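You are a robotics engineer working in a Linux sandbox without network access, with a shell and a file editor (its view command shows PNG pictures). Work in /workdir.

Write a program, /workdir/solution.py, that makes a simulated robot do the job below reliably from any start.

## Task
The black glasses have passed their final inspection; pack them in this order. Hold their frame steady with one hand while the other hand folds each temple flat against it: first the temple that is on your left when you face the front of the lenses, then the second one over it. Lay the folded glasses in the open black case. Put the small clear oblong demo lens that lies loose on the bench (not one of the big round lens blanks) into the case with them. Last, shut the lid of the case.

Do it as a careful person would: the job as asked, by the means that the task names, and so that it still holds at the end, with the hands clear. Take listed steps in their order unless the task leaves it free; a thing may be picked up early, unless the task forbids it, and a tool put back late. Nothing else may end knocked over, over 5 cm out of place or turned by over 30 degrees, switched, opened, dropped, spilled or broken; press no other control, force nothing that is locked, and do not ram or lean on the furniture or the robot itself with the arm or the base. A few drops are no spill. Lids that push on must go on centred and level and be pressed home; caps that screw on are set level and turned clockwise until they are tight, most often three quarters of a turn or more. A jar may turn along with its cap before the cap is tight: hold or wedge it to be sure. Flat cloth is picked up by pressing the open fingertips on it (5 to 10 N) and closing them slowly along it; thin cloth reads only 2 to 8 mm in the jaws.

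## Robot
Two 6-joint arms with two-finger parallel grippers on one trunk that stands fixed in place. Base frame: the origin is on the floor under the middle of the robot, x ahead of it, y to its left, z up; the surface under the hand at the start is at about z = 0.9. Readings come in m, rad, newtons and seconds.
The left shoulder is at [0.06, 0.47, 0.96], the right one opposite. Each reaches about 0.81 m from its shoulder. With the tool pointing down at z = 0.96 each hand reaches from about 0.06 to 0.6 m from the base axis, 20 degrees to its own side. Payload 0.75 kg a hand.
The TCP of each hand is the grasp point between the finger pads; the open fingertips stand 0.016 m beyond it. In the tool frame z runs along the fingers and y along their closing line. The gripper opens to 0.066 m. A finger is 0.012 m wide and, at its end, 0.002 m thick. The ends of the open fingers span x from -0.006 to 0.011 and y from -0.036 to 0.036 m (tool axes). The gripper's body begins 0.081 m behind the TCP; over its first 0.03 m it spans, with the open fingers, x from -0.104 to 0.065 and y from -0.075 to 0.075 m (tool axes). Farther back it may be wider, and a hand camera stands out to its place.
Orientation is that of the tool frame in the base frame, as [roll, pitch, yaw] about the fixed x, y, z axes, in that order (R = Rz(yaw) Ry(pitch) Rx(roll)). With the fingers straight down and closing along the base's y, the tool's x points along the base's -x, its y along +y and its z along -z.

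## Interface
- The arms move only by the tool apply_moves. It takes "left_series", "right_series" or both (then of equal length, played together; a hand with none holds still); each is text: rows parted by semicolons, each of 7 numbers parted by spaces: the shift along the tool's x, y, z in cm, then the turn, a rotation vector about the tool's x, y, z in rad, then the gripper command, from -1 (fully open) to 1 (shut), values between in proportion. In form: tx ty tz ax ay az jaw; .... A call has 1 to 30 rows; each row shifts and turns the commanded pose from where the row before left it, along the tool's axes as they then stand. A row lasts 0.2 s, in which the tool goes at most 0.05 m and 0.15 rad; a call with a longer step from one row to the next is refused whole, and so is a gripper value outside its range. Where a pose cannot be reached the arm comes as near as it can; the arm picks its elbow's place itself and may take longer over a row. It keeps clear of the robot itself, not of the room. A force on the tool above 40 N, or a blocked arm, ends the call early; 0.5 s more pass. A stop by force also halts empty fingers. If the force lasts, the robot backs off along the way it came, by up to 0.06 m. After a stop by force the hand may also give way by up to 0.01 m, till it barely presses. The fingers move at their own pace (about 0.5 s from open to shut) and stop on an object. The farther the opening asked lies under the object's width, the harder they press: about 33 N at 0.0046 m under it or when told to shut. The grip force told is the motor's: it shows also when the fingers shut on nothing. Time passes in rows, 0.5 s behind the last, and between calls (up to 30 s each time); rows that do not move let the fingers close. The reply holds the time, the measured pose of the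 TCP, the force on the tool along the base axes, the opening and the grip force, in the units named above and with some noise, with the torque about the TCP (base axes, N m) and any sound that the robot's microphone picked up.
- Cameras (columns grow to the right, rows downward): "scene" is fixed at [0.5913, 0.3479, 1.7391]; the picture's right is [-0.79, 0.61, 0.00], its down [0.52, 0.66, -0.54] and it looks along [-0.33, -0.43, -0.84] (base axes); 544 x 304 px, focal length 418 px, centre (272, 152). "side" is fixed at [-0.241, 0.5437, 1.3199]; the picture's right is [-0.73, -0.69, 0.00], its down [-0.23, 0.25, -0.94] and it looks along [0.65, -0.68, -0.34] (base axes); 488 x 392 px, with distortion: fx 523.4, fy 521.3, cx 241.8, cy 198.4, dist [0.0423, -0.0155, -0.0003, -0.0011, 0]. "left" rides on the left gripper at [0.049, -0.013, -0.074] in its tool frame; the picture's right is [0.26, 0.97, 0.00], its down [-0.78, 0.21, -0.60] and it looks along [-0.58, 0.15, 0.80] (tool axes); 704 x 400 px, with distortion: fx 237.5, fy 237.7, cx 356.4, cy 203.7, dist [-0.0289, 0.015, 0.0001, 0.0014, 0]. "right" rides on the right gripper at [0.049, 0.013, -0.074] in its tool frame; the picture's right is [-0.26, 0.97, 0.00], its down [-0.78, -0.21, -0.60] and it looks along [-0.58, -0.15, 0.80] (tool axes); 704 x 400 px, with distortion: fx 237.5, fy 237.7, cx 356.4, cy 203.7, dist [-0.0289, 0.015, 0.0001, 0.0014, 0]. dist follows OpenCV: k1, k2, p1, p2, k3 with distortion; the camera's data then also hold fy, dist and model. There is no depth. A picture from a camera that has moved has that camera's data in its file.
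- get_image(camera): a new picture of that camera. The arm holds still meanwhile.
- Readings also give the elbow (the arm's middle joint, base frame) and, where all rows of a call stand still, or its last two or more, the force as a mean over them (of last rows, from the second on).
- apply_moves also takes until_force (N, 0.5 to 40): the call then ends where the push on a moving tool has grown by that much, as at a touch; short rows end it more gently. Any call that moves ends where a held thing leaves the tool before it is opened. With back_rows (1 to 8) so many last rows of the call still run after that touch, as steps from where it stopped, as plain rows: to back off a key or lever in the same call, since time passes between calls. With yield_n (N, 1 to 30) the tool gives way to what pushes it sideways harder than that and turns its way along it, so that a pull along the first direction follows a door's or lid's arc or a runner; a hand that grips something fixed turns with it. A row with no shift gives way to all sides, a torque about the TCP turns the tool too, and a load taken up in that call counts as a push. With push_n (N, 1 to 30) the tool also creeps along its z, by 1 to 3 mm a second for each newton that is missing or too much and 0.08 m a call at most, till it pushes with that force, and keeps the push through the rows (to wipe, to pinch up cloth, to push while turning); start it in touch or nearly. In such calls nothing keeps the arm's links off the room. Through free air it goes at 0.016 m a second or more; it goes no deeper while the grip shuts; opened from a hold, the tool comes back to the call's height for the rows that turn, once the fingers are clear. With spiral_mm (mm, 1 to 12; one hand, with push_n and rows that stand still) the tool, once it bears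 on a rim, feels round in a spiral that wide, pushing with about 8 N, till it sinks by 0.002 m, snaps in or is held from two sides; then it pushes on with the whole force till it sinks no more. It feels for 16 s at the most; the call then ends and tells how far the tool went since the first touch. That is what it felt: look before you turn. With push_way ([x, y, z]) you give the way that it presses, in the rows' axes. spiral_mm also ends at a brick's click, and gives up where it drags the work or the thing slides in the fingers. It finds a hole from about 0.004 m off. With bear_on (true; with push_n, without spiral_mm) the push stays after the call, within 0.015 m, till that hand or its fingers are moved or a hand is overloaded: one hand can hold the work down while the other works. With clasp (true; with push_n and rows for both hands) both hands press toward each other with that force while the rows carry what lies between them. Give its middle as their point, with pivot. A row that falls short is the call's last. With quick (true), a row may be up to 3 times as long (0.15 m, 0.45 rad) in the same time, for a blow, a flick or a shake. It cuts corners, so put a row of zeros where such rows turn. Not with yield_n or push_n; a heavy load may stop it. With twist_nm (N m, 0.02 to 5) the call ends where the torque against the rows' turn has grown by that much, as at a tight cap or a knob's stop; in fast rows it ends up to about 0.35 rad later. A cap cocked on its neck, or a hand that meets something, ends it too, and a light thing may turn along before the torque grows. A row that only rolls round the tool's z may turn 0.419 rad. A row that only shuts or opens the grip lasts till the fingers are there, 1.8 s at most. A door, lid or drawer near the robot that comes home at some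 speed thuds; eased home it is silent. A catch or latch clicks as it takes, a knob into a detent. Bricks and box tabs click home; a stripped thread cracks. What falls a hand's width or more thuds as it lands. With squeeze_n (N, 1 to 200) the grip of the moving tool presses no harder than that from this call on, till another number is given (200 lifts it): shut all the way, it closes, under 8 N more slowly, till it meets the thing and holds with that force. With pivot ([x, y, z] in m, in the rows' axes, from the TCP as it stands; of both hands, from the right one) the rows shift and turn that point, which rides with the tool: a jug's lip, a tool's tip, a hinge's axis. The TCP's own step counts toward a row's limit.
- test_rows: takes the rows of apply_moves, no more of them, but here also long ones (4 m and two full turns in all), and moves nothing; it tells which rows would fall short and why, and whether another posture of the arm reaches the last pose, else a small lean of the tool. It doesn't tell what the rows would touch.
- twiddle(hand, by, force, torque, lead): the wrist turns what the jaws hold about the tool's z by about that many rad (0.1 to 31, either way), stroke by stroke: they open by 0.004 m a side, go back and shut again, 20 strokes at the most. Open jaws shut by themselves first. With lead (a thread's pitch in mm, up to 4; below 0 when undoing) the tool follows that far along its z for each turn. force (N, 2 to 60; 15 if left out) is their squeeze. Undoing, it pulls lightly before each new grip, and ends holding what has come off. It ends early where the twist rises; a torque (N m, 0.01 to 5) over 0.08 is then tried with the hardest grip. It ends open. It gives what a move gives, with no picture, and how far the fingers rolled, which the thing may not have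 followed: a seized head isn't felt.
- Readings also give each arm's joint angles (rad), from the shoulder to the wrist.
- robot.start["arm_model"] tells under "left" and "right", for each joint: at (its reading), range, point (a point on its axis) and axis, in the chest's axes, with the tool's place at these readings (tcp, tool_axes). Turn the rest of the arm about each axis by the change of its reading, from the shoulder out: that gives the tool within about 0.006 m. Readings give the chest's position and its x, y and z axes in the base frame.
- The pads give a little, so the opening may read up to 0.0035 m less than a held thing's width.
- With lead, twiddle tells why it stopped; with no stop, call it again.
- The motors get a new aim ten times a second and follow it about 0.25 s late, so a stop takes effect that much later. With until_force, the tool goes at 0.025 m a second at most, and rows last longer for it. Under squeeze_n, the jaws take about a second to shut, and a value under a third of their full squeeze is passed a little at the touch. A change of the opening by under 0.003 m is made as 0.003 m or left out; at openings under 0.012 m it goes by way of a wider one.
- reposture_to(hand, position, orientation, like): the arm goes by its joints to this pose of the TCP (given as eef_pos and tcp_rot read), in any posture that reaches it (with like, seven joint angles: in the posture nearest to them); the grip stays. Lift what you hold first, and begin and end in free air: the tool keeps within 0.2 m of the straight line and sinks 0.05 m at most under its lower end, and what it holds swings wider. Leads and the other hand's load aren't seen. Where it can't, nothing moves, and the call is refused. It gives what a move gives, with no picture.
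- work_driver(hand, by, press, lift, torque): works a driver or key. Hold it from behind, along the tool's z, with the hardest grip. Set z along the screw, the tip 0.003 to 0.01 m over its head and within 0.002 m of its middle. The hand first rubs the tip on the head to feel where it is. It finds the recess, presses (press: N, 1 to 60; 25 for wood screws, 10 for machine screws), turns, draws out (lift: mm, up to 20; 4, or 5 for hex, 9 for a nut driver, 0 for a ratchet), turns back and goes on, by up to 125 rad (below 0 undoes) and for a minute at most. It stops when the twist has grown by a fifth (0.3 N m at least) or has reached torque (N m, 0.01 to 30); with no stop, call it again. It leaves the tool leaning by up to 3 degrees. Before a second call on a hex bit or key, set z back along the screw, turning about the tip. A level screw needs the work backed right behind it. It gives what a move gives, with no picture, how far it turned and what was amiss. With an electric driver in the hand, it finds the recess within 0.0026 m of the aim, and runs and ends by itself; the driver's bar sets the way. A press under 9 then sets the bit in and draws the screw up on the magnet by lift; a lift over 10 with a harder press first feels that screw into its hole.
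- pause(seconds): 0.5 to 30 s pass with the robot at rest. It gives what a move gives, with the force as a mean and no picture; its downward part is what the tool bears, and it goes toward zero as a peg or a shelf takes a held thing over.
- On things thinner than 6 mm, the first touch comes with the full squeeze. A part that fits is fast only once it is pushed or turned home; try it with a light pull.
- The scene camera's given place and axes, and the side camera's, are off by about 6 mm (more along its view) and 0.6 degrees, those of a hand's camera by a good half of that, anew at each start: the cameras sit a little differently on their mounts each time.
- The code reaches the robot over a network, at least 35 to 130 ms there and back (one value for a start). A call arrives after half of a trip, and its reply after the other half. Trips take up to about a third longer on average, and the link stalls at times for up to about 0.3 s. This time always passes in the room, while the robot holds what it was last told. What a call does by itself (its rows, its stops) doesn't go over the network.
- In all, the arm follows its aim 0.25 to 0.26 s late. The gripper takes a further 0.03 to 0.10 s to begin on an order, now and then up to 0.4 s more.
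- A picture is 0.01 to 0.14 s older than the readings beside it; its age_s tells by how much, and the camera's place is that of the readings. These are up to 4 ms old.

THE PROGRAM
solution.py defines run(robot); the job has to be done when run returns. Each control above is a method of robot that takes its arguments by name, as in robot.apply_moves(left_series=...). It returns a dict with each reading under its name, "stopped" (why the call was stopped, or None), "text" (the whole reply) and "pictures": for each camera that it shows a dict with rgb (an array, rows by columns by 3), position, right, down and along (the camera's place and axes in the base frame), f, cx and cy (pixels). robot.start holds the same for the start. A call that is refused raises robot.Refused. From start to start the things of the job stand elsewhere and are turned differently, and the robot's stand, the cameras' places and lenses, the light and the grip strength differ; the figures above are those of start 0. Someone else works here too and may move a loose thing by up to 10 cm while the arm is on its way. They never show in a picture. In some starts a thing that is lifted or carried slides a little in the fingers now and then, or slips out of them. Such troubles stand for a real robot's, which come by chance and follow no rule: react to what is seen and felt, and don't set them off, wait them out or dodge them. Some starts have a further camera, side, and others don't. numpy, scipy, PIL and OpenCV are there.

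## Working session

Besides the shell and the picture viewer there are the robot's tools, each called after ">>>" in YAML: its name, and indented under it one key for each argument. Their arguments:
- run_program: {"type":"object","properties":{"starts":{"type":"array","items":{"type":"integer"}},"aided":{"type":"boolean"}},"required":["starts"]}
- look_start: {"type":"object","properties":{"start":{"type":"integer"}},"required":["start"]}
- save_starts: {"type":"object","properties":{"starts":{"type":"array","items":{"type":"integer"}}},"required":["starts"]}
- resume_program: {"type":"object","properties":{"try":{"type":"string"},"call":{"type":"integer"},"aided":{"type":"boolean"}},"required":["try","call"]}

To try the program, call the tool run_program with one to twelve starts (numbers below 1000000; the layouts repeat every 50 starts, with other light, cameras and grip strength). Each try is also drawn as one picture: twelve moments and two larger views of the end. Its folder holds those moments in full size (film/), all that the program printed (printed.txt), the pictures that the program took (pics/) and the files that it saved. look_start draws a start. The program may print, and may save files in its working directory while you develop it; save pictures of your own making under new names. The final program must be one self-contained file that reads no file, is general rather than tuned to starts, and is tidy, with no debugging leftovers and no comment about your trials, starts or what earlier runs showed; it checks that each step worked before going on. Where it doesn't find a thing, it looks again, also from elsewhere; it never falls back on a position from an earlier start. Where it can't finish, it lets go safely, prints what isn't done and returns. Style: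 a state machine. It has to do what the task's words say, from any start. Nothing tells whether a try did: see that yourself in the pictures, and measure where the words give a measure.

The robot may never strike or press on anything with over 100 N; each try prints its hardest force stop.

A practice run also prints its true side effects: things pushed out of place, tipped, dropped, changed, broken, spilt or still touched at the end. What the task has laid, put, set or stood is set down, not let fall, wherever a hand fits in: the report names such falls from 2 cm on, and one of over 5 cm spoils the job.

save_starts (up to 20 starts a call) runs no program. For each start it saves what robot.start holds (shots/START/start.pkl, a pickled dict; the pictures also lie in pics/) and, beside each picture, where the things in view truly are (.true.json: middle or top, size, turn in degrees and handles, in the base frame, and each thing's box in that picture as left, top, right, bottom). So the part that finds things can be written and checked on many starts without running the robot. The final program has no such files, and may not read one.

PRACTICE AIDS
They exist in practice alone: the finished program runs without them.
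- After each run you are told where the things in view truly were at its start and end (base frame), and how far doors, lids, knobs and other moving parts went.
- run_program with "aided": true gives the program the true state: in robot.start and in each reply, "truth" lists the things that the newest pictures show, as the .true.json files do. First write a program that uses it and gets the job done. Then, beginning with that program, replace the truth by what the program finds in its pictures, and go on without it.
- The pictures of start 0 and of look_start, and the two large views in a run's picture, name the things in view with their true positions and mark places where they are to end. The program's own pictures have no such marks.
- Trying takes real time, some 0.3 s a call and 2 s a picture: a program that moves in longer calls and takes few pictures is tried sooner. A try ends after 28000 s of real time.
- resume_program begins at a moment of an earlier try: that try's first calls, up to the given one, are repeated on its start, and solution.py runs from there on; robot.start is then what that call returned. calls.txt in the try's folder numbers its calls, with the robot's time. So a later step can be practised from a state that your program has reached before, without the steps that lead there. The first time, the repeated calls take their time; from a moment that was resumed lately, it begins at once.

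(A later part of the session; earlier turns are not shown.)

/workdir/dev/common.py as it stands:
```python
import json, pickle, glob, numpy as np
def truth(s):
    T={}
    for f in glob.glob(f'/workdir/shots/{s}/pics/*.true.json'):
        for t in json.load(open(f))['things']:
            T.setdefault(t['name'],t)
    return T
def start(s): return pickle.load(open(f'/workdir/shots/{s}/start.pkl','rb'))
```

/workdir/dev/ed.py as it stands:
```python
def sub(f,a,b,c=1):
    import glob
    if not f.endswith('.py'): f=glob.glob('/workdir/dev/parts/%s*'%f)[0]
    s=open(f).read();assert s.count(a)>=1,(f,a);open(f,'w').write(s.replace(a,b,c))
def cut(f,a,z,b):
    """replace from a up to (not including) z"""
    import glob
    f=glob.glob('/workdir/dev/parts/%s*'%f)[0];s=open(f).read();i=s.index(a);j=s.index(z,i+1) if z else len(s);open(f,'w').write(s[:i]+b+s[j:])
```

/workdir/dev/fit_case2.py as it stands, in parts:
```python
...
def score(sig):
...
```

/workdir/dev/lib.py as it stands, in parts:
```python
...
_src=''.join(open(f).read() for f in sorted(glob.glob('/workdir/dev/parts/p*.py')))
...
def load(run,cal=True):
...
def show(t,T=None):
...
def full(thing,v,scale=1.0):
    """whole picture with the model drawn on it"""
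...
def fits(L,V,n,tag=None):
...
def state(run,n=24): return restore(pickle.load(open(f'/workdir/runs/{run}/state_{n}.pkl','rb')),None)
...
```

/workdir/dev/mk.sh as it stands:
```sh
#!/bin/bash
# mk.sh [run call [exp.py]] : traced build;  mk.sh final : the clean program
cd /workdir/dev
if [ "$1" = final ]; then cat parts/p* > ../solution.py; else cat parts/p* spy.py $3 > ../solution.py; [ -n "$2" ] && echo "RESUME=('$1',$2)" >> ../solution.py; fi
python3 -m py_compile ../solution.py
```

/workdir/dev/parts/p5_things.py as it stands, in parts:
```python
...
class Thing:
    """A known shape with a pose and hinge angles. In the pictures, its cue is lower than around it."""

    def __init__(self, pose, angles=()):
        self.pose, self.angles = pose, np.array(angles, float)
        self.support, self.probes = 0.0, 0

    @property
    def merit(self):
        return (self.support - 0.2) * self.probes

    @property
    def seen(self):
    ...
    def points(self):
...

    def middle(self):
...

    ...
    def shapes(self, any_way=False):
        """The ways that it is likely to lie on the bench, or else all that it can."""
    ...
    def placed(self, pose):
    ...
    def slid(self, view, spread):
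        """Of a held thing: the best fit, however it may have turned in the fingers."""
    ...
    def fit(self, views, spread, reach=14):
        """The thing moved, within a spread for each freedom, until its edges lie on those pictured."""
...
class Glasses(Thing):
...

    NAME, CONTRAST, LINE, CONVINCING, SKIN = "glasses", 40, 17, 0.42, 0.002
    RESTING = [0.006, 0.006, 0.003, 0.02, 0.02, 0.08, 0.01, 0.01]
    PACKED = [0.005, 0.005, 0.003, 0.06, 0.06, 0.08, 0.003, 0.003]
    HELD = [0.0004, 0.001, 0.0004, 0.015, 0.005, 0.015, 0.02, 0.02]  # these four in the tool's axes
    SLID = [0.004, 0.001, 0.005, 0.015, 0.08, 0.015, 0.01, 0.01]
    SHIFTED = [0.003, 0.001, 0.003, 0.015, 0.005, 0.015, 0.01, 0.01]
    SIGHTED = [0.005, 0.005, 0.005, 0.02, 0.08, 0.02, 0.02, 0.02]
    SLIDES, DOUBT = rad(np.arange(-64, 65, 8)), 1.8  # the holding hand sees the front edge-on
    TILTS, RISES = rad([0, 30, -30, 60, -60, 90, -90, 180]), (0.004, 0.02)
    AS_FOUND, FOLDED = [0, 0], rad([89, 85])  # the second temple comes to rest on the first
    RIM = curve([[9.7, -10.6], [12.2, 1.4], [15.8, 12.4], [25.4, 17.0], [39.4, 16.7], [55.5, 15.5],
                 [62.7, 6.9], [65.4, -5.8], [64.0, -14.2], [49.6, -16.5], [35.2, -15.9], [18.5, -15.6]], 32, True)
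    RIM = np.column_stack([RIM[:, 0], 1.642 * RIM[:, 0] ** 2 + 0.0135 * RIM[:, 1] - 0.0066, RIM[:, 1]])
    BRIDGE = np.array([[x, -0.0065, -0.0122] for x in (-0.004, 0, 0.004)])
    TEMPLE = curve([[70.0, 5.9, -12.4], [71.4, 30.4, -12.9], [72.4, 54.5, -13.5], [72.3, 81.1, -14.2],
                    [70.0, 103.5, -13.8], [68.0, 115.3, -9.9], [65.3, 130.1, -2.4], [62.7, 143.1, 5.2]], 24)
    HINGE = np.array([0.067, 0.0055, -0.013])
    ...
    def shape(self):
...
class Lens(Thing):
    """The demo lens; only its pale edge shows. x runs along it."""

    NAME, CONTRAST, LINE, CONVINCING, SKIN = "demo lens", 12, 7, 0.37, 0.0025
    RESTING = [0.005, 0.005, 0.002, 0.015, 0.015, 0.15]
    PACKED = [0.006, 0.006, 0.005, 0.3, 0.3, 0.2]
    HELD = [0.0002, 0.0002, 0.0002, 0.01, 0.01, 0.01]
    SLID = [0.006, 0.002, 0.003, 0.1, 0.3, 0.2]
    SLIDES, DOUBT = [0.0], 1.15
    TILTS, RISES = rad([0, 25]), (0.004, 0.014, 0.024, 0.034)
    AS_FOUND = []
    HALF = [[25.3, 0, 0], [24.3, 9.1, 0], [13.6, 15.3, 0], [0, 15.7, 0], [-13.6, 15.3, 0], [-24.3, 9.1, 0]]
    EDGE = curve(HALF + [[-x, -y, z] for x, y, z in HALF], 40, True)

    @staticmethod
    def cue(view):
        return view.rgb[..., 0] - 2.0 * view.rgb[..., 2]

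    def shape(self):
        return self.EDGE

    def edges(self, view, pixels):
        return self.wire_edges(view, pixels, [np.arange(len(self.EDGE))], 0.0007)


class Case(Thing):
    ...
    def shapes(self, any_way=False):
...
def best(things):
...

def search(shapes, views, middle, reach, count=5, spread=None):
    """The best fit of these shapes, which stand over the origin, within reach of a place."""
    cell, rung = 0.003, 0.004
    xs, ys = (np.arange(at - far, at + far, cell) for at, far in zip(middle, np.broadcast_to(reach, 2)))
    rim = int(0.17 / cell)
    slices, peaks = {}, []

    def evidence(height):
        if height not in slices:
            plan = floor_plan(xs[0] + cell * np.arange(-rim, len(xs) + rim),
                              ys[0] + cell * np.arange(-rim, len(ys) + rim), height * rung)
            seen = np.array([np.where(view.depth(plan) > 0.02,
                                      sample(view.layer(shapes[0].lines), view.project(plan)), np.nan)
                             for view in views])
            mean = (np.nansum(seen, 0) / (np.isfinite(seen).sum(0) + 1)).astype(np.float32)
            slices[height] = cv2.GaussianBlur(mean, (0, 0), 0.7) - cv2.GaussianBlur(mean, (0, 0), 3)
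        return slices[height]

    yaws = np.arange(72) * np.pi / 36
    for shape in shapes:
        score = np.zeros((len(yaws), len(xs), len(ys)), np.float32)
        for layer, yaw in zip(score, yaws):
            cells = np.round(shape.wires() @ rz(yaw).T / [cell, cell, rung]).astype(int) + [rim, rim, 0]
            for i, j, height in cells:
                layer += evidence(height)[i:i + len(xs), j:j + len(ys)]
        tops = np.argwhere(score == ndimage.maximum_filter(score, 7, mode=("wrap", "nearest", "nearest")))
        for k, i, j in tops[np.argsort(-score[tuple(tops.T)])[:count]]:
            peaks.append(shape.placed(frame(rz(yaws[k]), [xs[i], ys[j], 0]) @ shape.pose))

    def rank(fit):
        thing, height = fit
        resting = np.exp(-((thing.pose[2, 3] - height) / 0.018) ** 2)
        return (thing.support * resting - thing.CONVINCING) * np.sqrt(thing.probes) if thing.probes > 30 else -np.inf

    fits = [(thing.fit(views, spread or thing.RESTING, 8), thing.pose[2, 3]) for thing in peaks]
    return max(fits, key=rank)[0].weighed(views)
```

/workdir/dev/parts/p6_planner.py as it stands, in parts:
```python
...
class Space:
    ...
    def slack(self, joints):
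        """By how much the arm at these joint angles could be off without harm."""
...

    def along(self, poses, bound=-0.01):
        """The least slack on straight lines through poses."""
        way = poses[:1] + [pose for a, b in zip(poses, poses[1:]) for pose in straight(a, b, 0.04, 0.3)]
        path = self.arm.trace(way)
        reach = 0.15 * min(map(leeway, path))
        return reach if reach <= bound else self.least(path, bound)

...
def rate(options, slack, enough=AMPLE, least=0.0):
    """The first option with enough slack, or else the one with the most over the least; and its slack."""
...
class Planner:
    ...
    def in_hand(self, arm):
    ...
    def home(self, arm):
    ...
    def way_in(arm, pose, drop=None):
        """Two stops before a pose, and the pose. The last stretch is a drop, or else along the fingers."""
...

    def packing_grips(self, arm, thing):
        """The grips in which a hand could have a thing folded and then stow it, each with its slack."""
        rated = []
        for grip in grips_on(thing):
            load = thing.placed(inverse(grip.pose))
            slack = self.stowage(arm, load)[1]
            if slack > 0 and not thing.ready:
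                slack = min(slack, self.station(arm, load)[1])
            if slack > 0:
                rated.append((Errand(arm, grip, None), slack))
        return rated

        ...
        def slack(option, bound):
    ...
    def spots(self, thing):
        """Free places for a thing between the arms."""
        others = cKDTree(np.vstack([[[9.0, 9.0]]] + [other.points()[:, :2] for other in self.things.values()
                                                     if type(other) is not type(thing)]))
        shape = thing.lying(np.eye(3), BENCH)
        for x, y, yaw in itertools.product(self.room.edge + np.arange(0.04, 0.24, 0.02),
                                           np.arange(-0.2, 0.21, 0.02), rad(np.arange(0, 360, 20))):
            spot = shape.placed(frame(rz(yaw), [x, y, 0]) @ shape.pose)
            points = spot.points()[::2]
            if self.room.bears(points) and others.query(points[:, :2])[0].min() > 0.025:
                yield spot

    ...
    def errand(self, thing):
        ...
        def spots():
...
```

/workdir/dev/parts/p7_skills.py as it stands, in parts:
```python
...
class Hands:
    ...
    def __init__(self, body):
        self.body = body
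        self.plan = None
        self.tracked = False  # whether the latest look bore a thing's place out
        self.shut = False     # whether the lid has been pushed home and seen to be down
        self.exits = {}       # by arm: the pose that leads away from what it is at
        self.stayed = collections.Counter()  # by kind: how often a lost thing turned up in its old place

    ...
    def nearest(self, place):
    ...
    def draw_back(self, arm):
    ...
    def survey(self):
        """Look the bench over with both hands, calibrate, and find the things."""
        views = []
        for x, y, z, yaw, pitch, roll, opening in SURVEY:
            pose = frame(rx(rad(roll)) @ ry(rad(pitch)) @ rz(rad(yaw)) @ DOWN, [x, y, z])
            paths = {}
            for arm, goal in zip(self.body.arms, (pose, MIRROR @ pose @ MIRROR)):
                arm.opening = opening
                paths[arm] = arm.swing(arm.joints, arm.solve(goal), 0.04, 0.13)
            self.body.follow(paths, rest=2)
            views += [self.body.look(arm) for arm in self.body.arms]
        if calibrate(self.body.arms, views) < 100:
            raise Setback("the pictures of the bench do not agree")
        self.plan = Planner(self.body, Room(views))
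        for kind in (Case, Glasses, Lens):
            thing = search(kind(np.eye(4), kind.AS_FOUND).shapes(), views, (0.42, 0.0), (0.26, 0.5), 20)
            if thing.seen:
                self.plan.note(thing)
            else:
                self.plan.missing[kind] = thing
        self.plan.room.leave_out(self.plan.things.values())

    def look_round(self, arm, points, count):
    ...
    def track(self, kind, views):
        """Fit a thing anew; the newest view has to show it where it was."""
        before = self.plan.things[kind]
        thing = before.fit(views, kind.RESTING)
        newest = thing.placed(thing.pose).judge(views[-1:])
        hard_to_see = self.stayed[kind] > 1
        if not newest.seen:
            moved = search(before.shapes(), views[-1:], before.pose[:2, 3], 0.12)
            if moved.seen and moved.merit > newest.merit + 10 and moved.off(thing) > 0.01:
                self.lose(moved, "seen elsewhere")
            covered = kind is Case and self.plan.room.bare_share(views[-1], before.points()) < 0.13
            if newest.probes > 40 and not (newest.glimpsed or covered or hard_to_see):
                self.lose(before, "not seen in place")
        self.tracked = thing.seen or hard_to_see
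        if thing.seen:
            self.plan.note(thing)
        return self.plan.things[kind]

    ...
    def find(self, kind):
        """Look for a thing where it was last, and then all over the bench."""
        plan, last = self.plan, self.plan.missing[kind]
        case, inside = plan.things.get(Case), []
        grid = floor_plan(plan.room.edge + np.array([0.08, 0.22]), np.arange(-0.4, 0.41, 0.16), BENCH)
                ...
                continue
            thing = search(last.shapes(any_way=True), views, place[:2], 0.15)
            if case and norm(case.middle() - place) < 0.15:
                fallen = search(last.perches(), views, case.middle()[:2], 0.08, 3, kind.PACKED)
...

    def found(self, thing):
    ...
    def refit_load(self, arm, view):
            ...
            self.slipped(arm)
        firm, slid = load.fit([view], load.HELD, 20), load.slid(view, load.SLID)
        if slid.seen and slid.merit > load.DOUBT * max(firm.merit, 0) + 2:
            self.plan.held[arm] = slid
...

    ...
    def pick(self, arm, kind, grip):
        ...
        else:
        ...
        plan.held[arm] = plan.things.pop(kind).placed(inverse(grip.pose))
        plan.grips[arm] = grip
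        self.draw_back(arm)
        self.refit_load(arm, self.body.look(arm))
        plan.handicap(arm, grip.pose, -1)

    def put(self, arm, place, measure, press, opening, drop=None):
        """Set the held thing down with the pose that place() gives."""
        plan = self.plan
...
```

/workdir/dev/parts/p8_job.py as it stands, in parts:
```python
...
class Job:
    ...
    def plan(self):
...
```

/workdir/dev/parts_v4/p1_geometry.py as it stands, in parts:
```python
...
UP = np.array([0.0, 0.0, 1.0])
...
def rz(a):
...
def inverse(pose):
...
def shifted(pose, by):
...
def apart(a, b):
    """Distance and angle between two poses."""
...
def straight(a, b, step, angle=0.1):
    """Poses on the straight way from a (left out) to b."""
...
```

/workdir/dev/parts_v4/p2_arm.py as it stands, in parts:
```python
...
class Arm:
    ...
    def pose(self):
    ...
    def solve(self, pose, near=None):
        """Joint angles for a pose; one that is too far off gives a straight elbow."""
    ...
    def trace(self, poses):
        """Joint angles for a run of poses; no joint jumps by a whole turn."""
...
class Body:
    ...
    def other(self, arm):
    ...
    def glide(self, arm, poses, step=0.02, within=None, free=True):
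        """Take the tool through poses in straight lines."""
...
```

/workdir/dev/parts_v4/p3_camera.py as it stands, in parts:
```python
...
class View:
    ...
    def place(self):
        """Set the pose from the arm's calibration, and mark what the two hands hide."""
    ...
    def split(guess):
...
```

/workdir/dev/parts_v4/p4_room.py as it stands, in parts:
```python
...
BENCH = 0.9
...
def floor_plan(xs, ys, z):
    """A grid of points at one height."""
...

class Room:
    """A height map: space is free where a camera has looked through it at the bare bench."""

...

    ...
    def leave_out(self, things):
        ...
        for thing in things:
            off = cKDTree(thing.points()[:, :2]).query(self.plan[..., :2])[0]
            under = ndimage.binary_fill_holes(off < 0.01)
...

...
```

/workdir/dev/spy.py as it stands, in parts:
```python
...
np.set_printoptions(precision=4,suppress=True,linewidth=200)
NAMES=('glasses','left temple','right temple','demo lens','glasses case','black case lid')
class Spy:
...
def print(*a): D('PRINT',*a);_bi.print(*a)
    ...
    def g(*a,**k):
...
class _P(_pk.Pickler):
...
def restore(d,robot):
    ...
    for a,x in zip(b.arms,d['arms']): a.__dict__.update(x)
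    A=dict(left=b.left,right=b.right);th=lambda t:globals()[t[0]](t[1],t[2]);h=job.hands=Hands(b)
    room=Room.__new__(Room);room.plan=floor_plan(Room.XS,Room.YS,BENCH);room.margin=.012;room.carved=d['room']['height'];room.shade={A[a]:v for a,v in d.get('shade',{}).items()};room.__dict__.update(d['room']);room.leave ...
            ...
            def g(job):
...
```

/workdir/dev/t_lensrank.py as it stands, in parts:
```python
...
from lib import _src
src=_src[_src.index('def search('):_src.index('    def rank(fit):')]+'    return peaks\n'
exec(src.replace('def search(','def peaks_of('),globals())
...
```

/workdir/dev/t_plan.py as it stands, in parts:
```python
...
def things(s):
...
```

```bash
cd /workdir/dev; python3 - <<'E'
from ed import *
sub('p6','''    def along(self, poses, bound=-0.01):
        """The least slack on straight lines through poses."""
        way = poses[:1] + [pose for a, b in zip(poses, poses[1:]) for pose in straight(a, b, 0.04, 0.3)]''','''    def along(self, poses, bound=-0.01, step=0.04):
        """The least slack on straight lines through poses."""
        way = poses[:1] + [pose for a, b in zip(poses, poses[1:]) for pose in straight(a, b, step, 0.3)]''')
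sub('p6','''    def packing_grips(self''','''    def lift(self, arm):
        """The stops on the way up for a thing just taken: it is first drawn out from under what overhangs it."""
        space = self.space(arm, arm.width, [self.in_hand(arm)], self.held[arm])
        asides = [shifted(arm.pose, rz(bearing) @ [far, 0, 0.006])
                  for far, bearing in itertools.product((0.015, 0.03, 0.05), rad(np.arange(0, 360, 45)))]
        ways = (self.way_in(arm, pose)[::-1] for pose in [arm.pose] + asides)
        enough = min(space.slack(arm.joints), 0.008) - 0.002
        return rate(ways, lambda way, bound: space.along([arm.pose] + way, bound, 0.006), enough, -1.0)[0][:2]

    def packing_grips(self''')
sub('p7','''        plan.grips[arm] = grip
        self.draw_back(arm)
''','''        plan.grips[arm] = grip
        self.lifted.add(kind)
        aside, self.exits[arm] = plan.lift(arm)
        if apart(aside, arm.pose)[0] > 0.005:
            self.body.glide(arm, [shifted(arm.pose, 0.006 * UP), aside], step=0.008)
        self.draw_back(arm)
''')
sub('p7','''        self.stayed =''','''        self.lifted = set()   # the kinds that have been in a hand, and so may have fallen
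        self.stayed =''')
sub('p7','''            if case and norm(case.middle() - place) < 0.15:''','''            if case and kind in self.lifted and norm(case.middle() - place) < 0.15:''')
sub('p7','''            if thing.seen:
                return self.found(thing)
''','''            if thing.seen and thing.merit < 80:
                views = self.look_round(self.nearest(thing.middle()), thing.points(), 3)
                thing = thing.fit(views, kind.RESTING, 8) if views else thing
            if thing.seen:
                return self.found(thing)
''')
sub('p5','''np.argsort(-score[tuple(tops.T)])[:count]]''','''np.argsort(-score[tuple(tops.T)])[:count * shape.PEAKS]]''')
sub('p5','''    """A known shape with a pose and hinge angles. In the pictures, its cue is lower than around it."""
''','''    """A known shape with a pose and hinge angles. In the pictures, its cue is lower than around it."""

    PEAKS = 1  # how many times the usual number of likely places a search tries
''')
sub('p5','''    SLIDES, DOUBT = [0.0], 1.15
''','''    SLIDES, DOUBT, PEAKS = [0.0], 1.15, 4
''')
E
sed -i 's/h=job.hands=Hands(b)$/h=job.hands=Hands(b);h.lifted={Glasses,Lens}/' spy.py
cat > t_x.py <<'E'
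from lib import *
import time
for run in ['028_start57','028_start55','028_start53','027_start19','028_start54','028_start60']:
    J=state(run,24);P=J.plan;d=[int(l.split()[0]) for l in open(f'/workdir/runs/{run}/trace.txt') if ' load Glasses' in l][0];K=state(run,d)
    arm=getattr(J.body,K.errand.arm.side);g=K.errand.grip;t=P.things.pop(Glasses)
    arm.read=arm.solve(t.pose@g.pose)-arm.zero;arm.width=.007;P.held[arm]=t.placed(inverse(g.pose));o=J.body.other(arm);o.read=P.home(o)-o.zero
    sp=P.space(arm,.007,[t],P.held[arm]);t0=time.time();w=P.lift(arm)
    print(run,'%.1fs'%(time.time()-t0),((w[0][:3,3]-arm.pose[:3,3])*1e3).round(),'start %.4f'%sp.slack(arm.joints),'plain %.4f'%sp.along(P.way_in(arm,arm.pose)[::-1],-1,.006),'chosen %.4f'%sp.along([arm.pose]+P.way_in(arm,w[0])[::-1],-1,.006))
E
python3 t_x.py
cat > t_x.py <<'E'
from lib import *
from lib import _src
import time
src=_src[_src.index('def search('):_src.index('    return max(fits, key=rank)')]+'    return [f[0] for f in sorted(fits,key=rank)[::-1]]\n'
exec(src.replace('def search(','def all_of('),globals())
for run in ['028_start51','028_start50','024_start17','027_start18','028_start57','024_start21','026_start35','024_start14']:
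    L,b,V=load(run);V=V[:16];T=[t for t in L['start']['truth'] if t['name']=='demo lens'][0];t0=time.process_time()
    F=all_of(Lens(np.eye(4)).shapes(),V,(0.42,0.0),(0.26,0.5),20)
    ok=[norm(f.pose[:2,3]-T['centre'][:2])<.015 for f in F]
    print(run,ok[0],'%.2f/%d'%(F[0].support,F[0].probes),'phantoms',['%.2f/%d'%(f.support,f.probes) for f,o in sorted(zip(F,ok),key=lambda x:-x[0].support) if not o][:4],'%.1fs'%(time.process_time()-t0))
E
python3 t_x.py
```

```text
028_start57 0.1s [-15.   0.   6.] start 0.0140 plain -0.0005 chosen 0.0078
028_start55 0.0s [0. 0. 0.] start 0.0073 plain 0.0073 chosen 0.0073
028_start53 0.0s [0. 0. 0.] start 0.0339 plain 0.0120 chosen 0.0120
027_start19 0.0s [0. 0. 0.] start 0.0052 plain 0.0052 chosen 0.0052
028_start54 0.0s [15.  0.  6.] start 0.0215 plain 0.0058 chosen 0.0073
028_start60 0.0s [0. 0. 0.] start 0.0104 plain 0.0104 chosen 0.0104
028_start51 True 0.57/382 phantoms ['0.28/148', '0.27/148', '0.26/386', '0.25/388'] 3.9s
028_start50 True 0.55/368 phantoms ['0.30/120', '0.30/120', '0.22/1040', '0.22/1040'] 3.9s
024_start17 True 0.39/366 phantoms ['0.29/956', '0.29/958', '0.29/670', '0.28/672'] 4.1s
027_start18 True 0.58/644 phantoms ['0.35/1000', '0.35/1000', '0.25/870', '0.24/870'] 4.1s
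028_start57 True 0.50/346 phantoms ['0.30/94', '0.29/496', '0.29/496', '0.29/94'] 3.9s
024_start21 True 0.49/542 phantoms ['0.33/972', '0.33/972', '0.27/922', '0.27/922'] 4.3s
026_start35 True 0.49/644 phantoms ['0.28/1022', '0.28/1020', '0.27/894', '0.27/894'] 4.0s
024_start14 True 0.50/408 phantoms ['0.33/728', '0.33/728', '0.26/736', '0.25/734'] 3.7s
```

```bash
cd /workdir/dev; python3 - <<'E'
from ed import *
sub('p5','''def search(shapes, views, middle, reach, count=5, spread=None):
    """The best fit of these shapes, which stand over the origin, within reach of a place."""''','''def search(shapes, views, middle, reach, count=5, spread=None, others=()):
    """The best fit of these shapes, which stand over the origin, within reach of a place and off other things."""''')
sub('p5','''    yaws = np.arange(72) * np.pi / 36
''','''    yaws = np.arange(72) * np.pi / 36
    taken = ground_gap(floor_plan(xs, ys, BENCH), others) < 0.01
''')
sub('p5','''        tops = np.argwhere(score == ndimage.maximum_filter(score, 7, mode=("wrap", "nearest", "nearest")))
''','''        score -= 1000 * taken
        tops = np.argwhere(score == ndimage.maximum_filter(score, 7, mode=("wrap", "nearest", "nearest")))
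''')
sub('p4','''class Room:''','''def ground_gap(points, things):
    """How far each point is from the nearest of some things, seen from above."""
    outlines = np.vstack([np.full((1, 3), 9.0)] + [thing.points() for thing in things])
    return cKDTree(outlines[:, :2]).query(points[..., :2])[0]


class Room:''')
sub('p4','''off = cKDTree(thing.points()[:, :2]).query(self.plan[..., :2])[0]''','''off = ground_gap(self.plan, [thing])''')
sub('p6','''        others = cKDTree(np.vstack([[[9.0, 9.0]]] + [other.points()[:, :2] for other in self.things.values()
                                                     if type(other) is not type(thing)]))
''','''        others = [other for other in self.things.values() if type(other) is not type(thing)]
''')
sub('p6','''others.query(points[:, :2])[0].min() > 0.025''','''ground_gap(points, others).min() > 0.025''')
sub('p7','''            thing = search(kind(np.eye(4), kind.AS_FOUND).shapes(), views, (0.42, 0.0), (0.26, 0.5), 20)
''','''            shapes = kind(np.eye(4), kind.AS_FOUND).shapes()
            thing = search(shapes, views, (0.42, 0.0), (0.26, 0.5), 20, others=self.plan.things.values())
''')
sub('p7','''views, place[:2], 0.15)''','''views, place[:2], 0.15, others=[case] if case else [])''')
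sub('p7','''moved = search(before.shapes(), views[-1:], before.pose[:2, 3], 0.12)''','''moved = search(before.shapes(), views[-1:], before.pose[:2, 3], 0.12)''')
E
cat > t_x.py <<'E'
from lib import *
import time
t0=time.time();J=state('028_start57',24);print(len(list(J.plan.spots(J.plan.things[Lens]))),time.time()-t0)
R=[]
for run in sorted(os.listdir('/workdir/runs')):
    if not run[:3] in('026','027','028'): continue
    L,b,V=load(run);first=None
    for f in L['fits']:
        if f[1]=='load' and f[2]=='Glasses':
            t,(v,)=fits(L,V,f[0],'load')
            # nominal pose of the current grip
            S=[int(x.split('_')[-1][:-4]) for x in glob.glob(f'/workdir/runs/{run}/state_*.pkl')];d=pickle.load(open(f'/workdir/runs/{run}/state_{min(s for s in S if s>=f[0])}.pkl','rb'))
            side=[w.arm.side for w in V if w.n==f[5][0]][0];t=t.placed(inverse(d['grips'][side][0]))
            a,s,sl=t.fit([v],t.HELD,20),t.fit([v],t.SHIFTED,20),t.slid(v,t.SLID)
            A,B=(sl.seen and sl.merit>1.8*max(x.merit,0)+2 for x in(a,s))
            if A or B: print(run,f[0],A,B,'%.0f %.0f %.0f'%(a.merit,s.merit,sl.merit),show(sl,t.pose)[:45])
            R.append(1)
print(len(R))
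E
python3 t_x.py
```

```text
708 0.8885824680328369
026_start37 36 True True 4 4 23 [-9.5 -1.3 21.7] rot [ -0.2 -34.3  -0.5] ang 
026_start37 45 True True -1 -1 11 [-11.3  -3.5  23.3] rot [  0.3 -34.9  -0.9] a
026_start37 48 True True 6 5 19 [-4.8 -1.8 15.2] rot [  0.1 -24.4  -0.7] ang 
026_start37 60 True True 8 8 17 [-6.2 -2.4  7.7] rot [ -0.3 -24.4  -0.5] ang 
026_start37 77 False True 11 6 20 [-6.  -0.9 19.2] rot [ -0.5 -24.6  -0.8] ang 
026_start37 94 True True 8 7 28 [-4.6 -1.2 15.8] rot [ -0.5 -22.6   0.1] ang 
026_start37 96 True True 9 10 27 [-4.7 -1.3 17.1] rot [ -0.2 -24.6   0. ] ang 
026_start38 140 True False 2 16 23 [-5.3  2.1  3.7] rot [-2.1  7.7 -2.3] ang [89
027_start18 73 True False 10 20 20 [-4.2 -0.8  3.3] rot [ 0.2 -1.1 -1.7] ang [88
028_start51 44 True False 12 21 23 [ -2.2  -1.1 -12.8] rot [ 0.5 -6.6 -0.6] ang 
028_start54 36 False True 24 17 33 [ 1.1 -1.5 -5.4] rot [ 0.6  1.4 -0. ] ang [0.
194
```

```bash
cd /workdir/dev; python3 - <<'E'
from ed import *
sub('p7','''        firm, slid = load.fit([view], load.HELD, 20), load.slid(view, load.SLID)
''','''        firm = best(load.fit([view], spread, 20) for spread in load.FIRM)
        slid = load.slid(view, load.SLID)
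''')
sub('p5','''    SLIDES, DOUBT = rad(np.arange(-64, 65, 8)), 1.8  # the holding hand sees the front edge-on
''','''    FIRM, SLIDES, DOUBT = (HELD, SHIFTED), rad(np.arange(-64, 65, 8)), 1.8  # the holding hand sees it edge-on
''')
sub('p5','''    HELD = [0.0002, 0.0002, 0.0002, 0.01, 0.01, 0.01]
''','''    FIRM = [[0.0002, 0.0002, 0.0002, 0.01, 0.01, 0.01]]
''')
E
./mk.sh; cat > sum.sh <<'E'
#!/bin/bash
# sum.sh RUNPREFIX : end state of each try from the truth in its trace
cd /workdir/runs; for r in $1*; do python3 - $r <<'P'
import sys,pickle,numpy as np
r=sys.argv[1];L=pickle.load(open(r+'/log.pkl','rb'));T=L['log'][-1][4];S={t['name']:t for t in L['start'].get('truth',[])}
c=np.array(T['glasses case']['centre']);d=lambda n:np.linalg.norm(np.array(T[n]['centre'])[:2]-c[:2])*1e3
print(r,'calls',len(L['log']),'gl %.0f lens %.0f'%(d('glasses'),d('demo lens')),'temples',T['left temple']['now'],T['right temple']['now'],'lid',T['black case lid']['now'],'case moved %.0f turned %.0f'%(np.linalg.norm(c-S['glasses case']['centre'])*1e3,(T['glasses case']['yaw']-S['glasses case']['yaw']+180)%360-180))
P
done
E
chmod +x sum.sh; ./sum.sh 028
```

```text
028_start50 calls 286 gl 10 lens 16 temples 89.0 85.2 lid -0.0 case moved 2 turned -1
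028_start51 calls 184 gl 11 lens 538 temples 89.0 85.2 lid -0.0 case moved 7 turned 0
028_start52 calls 173 gl 10 lens 16 temples 89.0 85.2 lid 0.2 case moved 3 turned 0
028_start53 calls 164 gl 13 lens 15 temples 89.0 84.9 lid 0.2 case moved 2 turned 1
028_start54 calls 175 gl 12 lens 15 temples 88.9 84.9 lid 0.2 case moved 8 turned -1
028_start55 calls 175 gl 14 lens 13 temples 88.9 85.0 lid 0.2 case moved 3 turned 0
028_start56 calls 207 gl 13 lens 17 temples 88.9 84.7 lid 0.2 case moved 2 turned 0
028_start57 calls 195 gl 12 lens 14 temples 89.0 85.2 lid 0.2 case moved 44 turned -25
028_start60 calls 254 gl 11 lens 15 temples 89.0 85.1 lid 0.2 case moved 11 turned 0
028_start74 calls 180 gl 12 lens 16 temples 89.0 85.2 lid 0.2 case moved 3 turned -1
```

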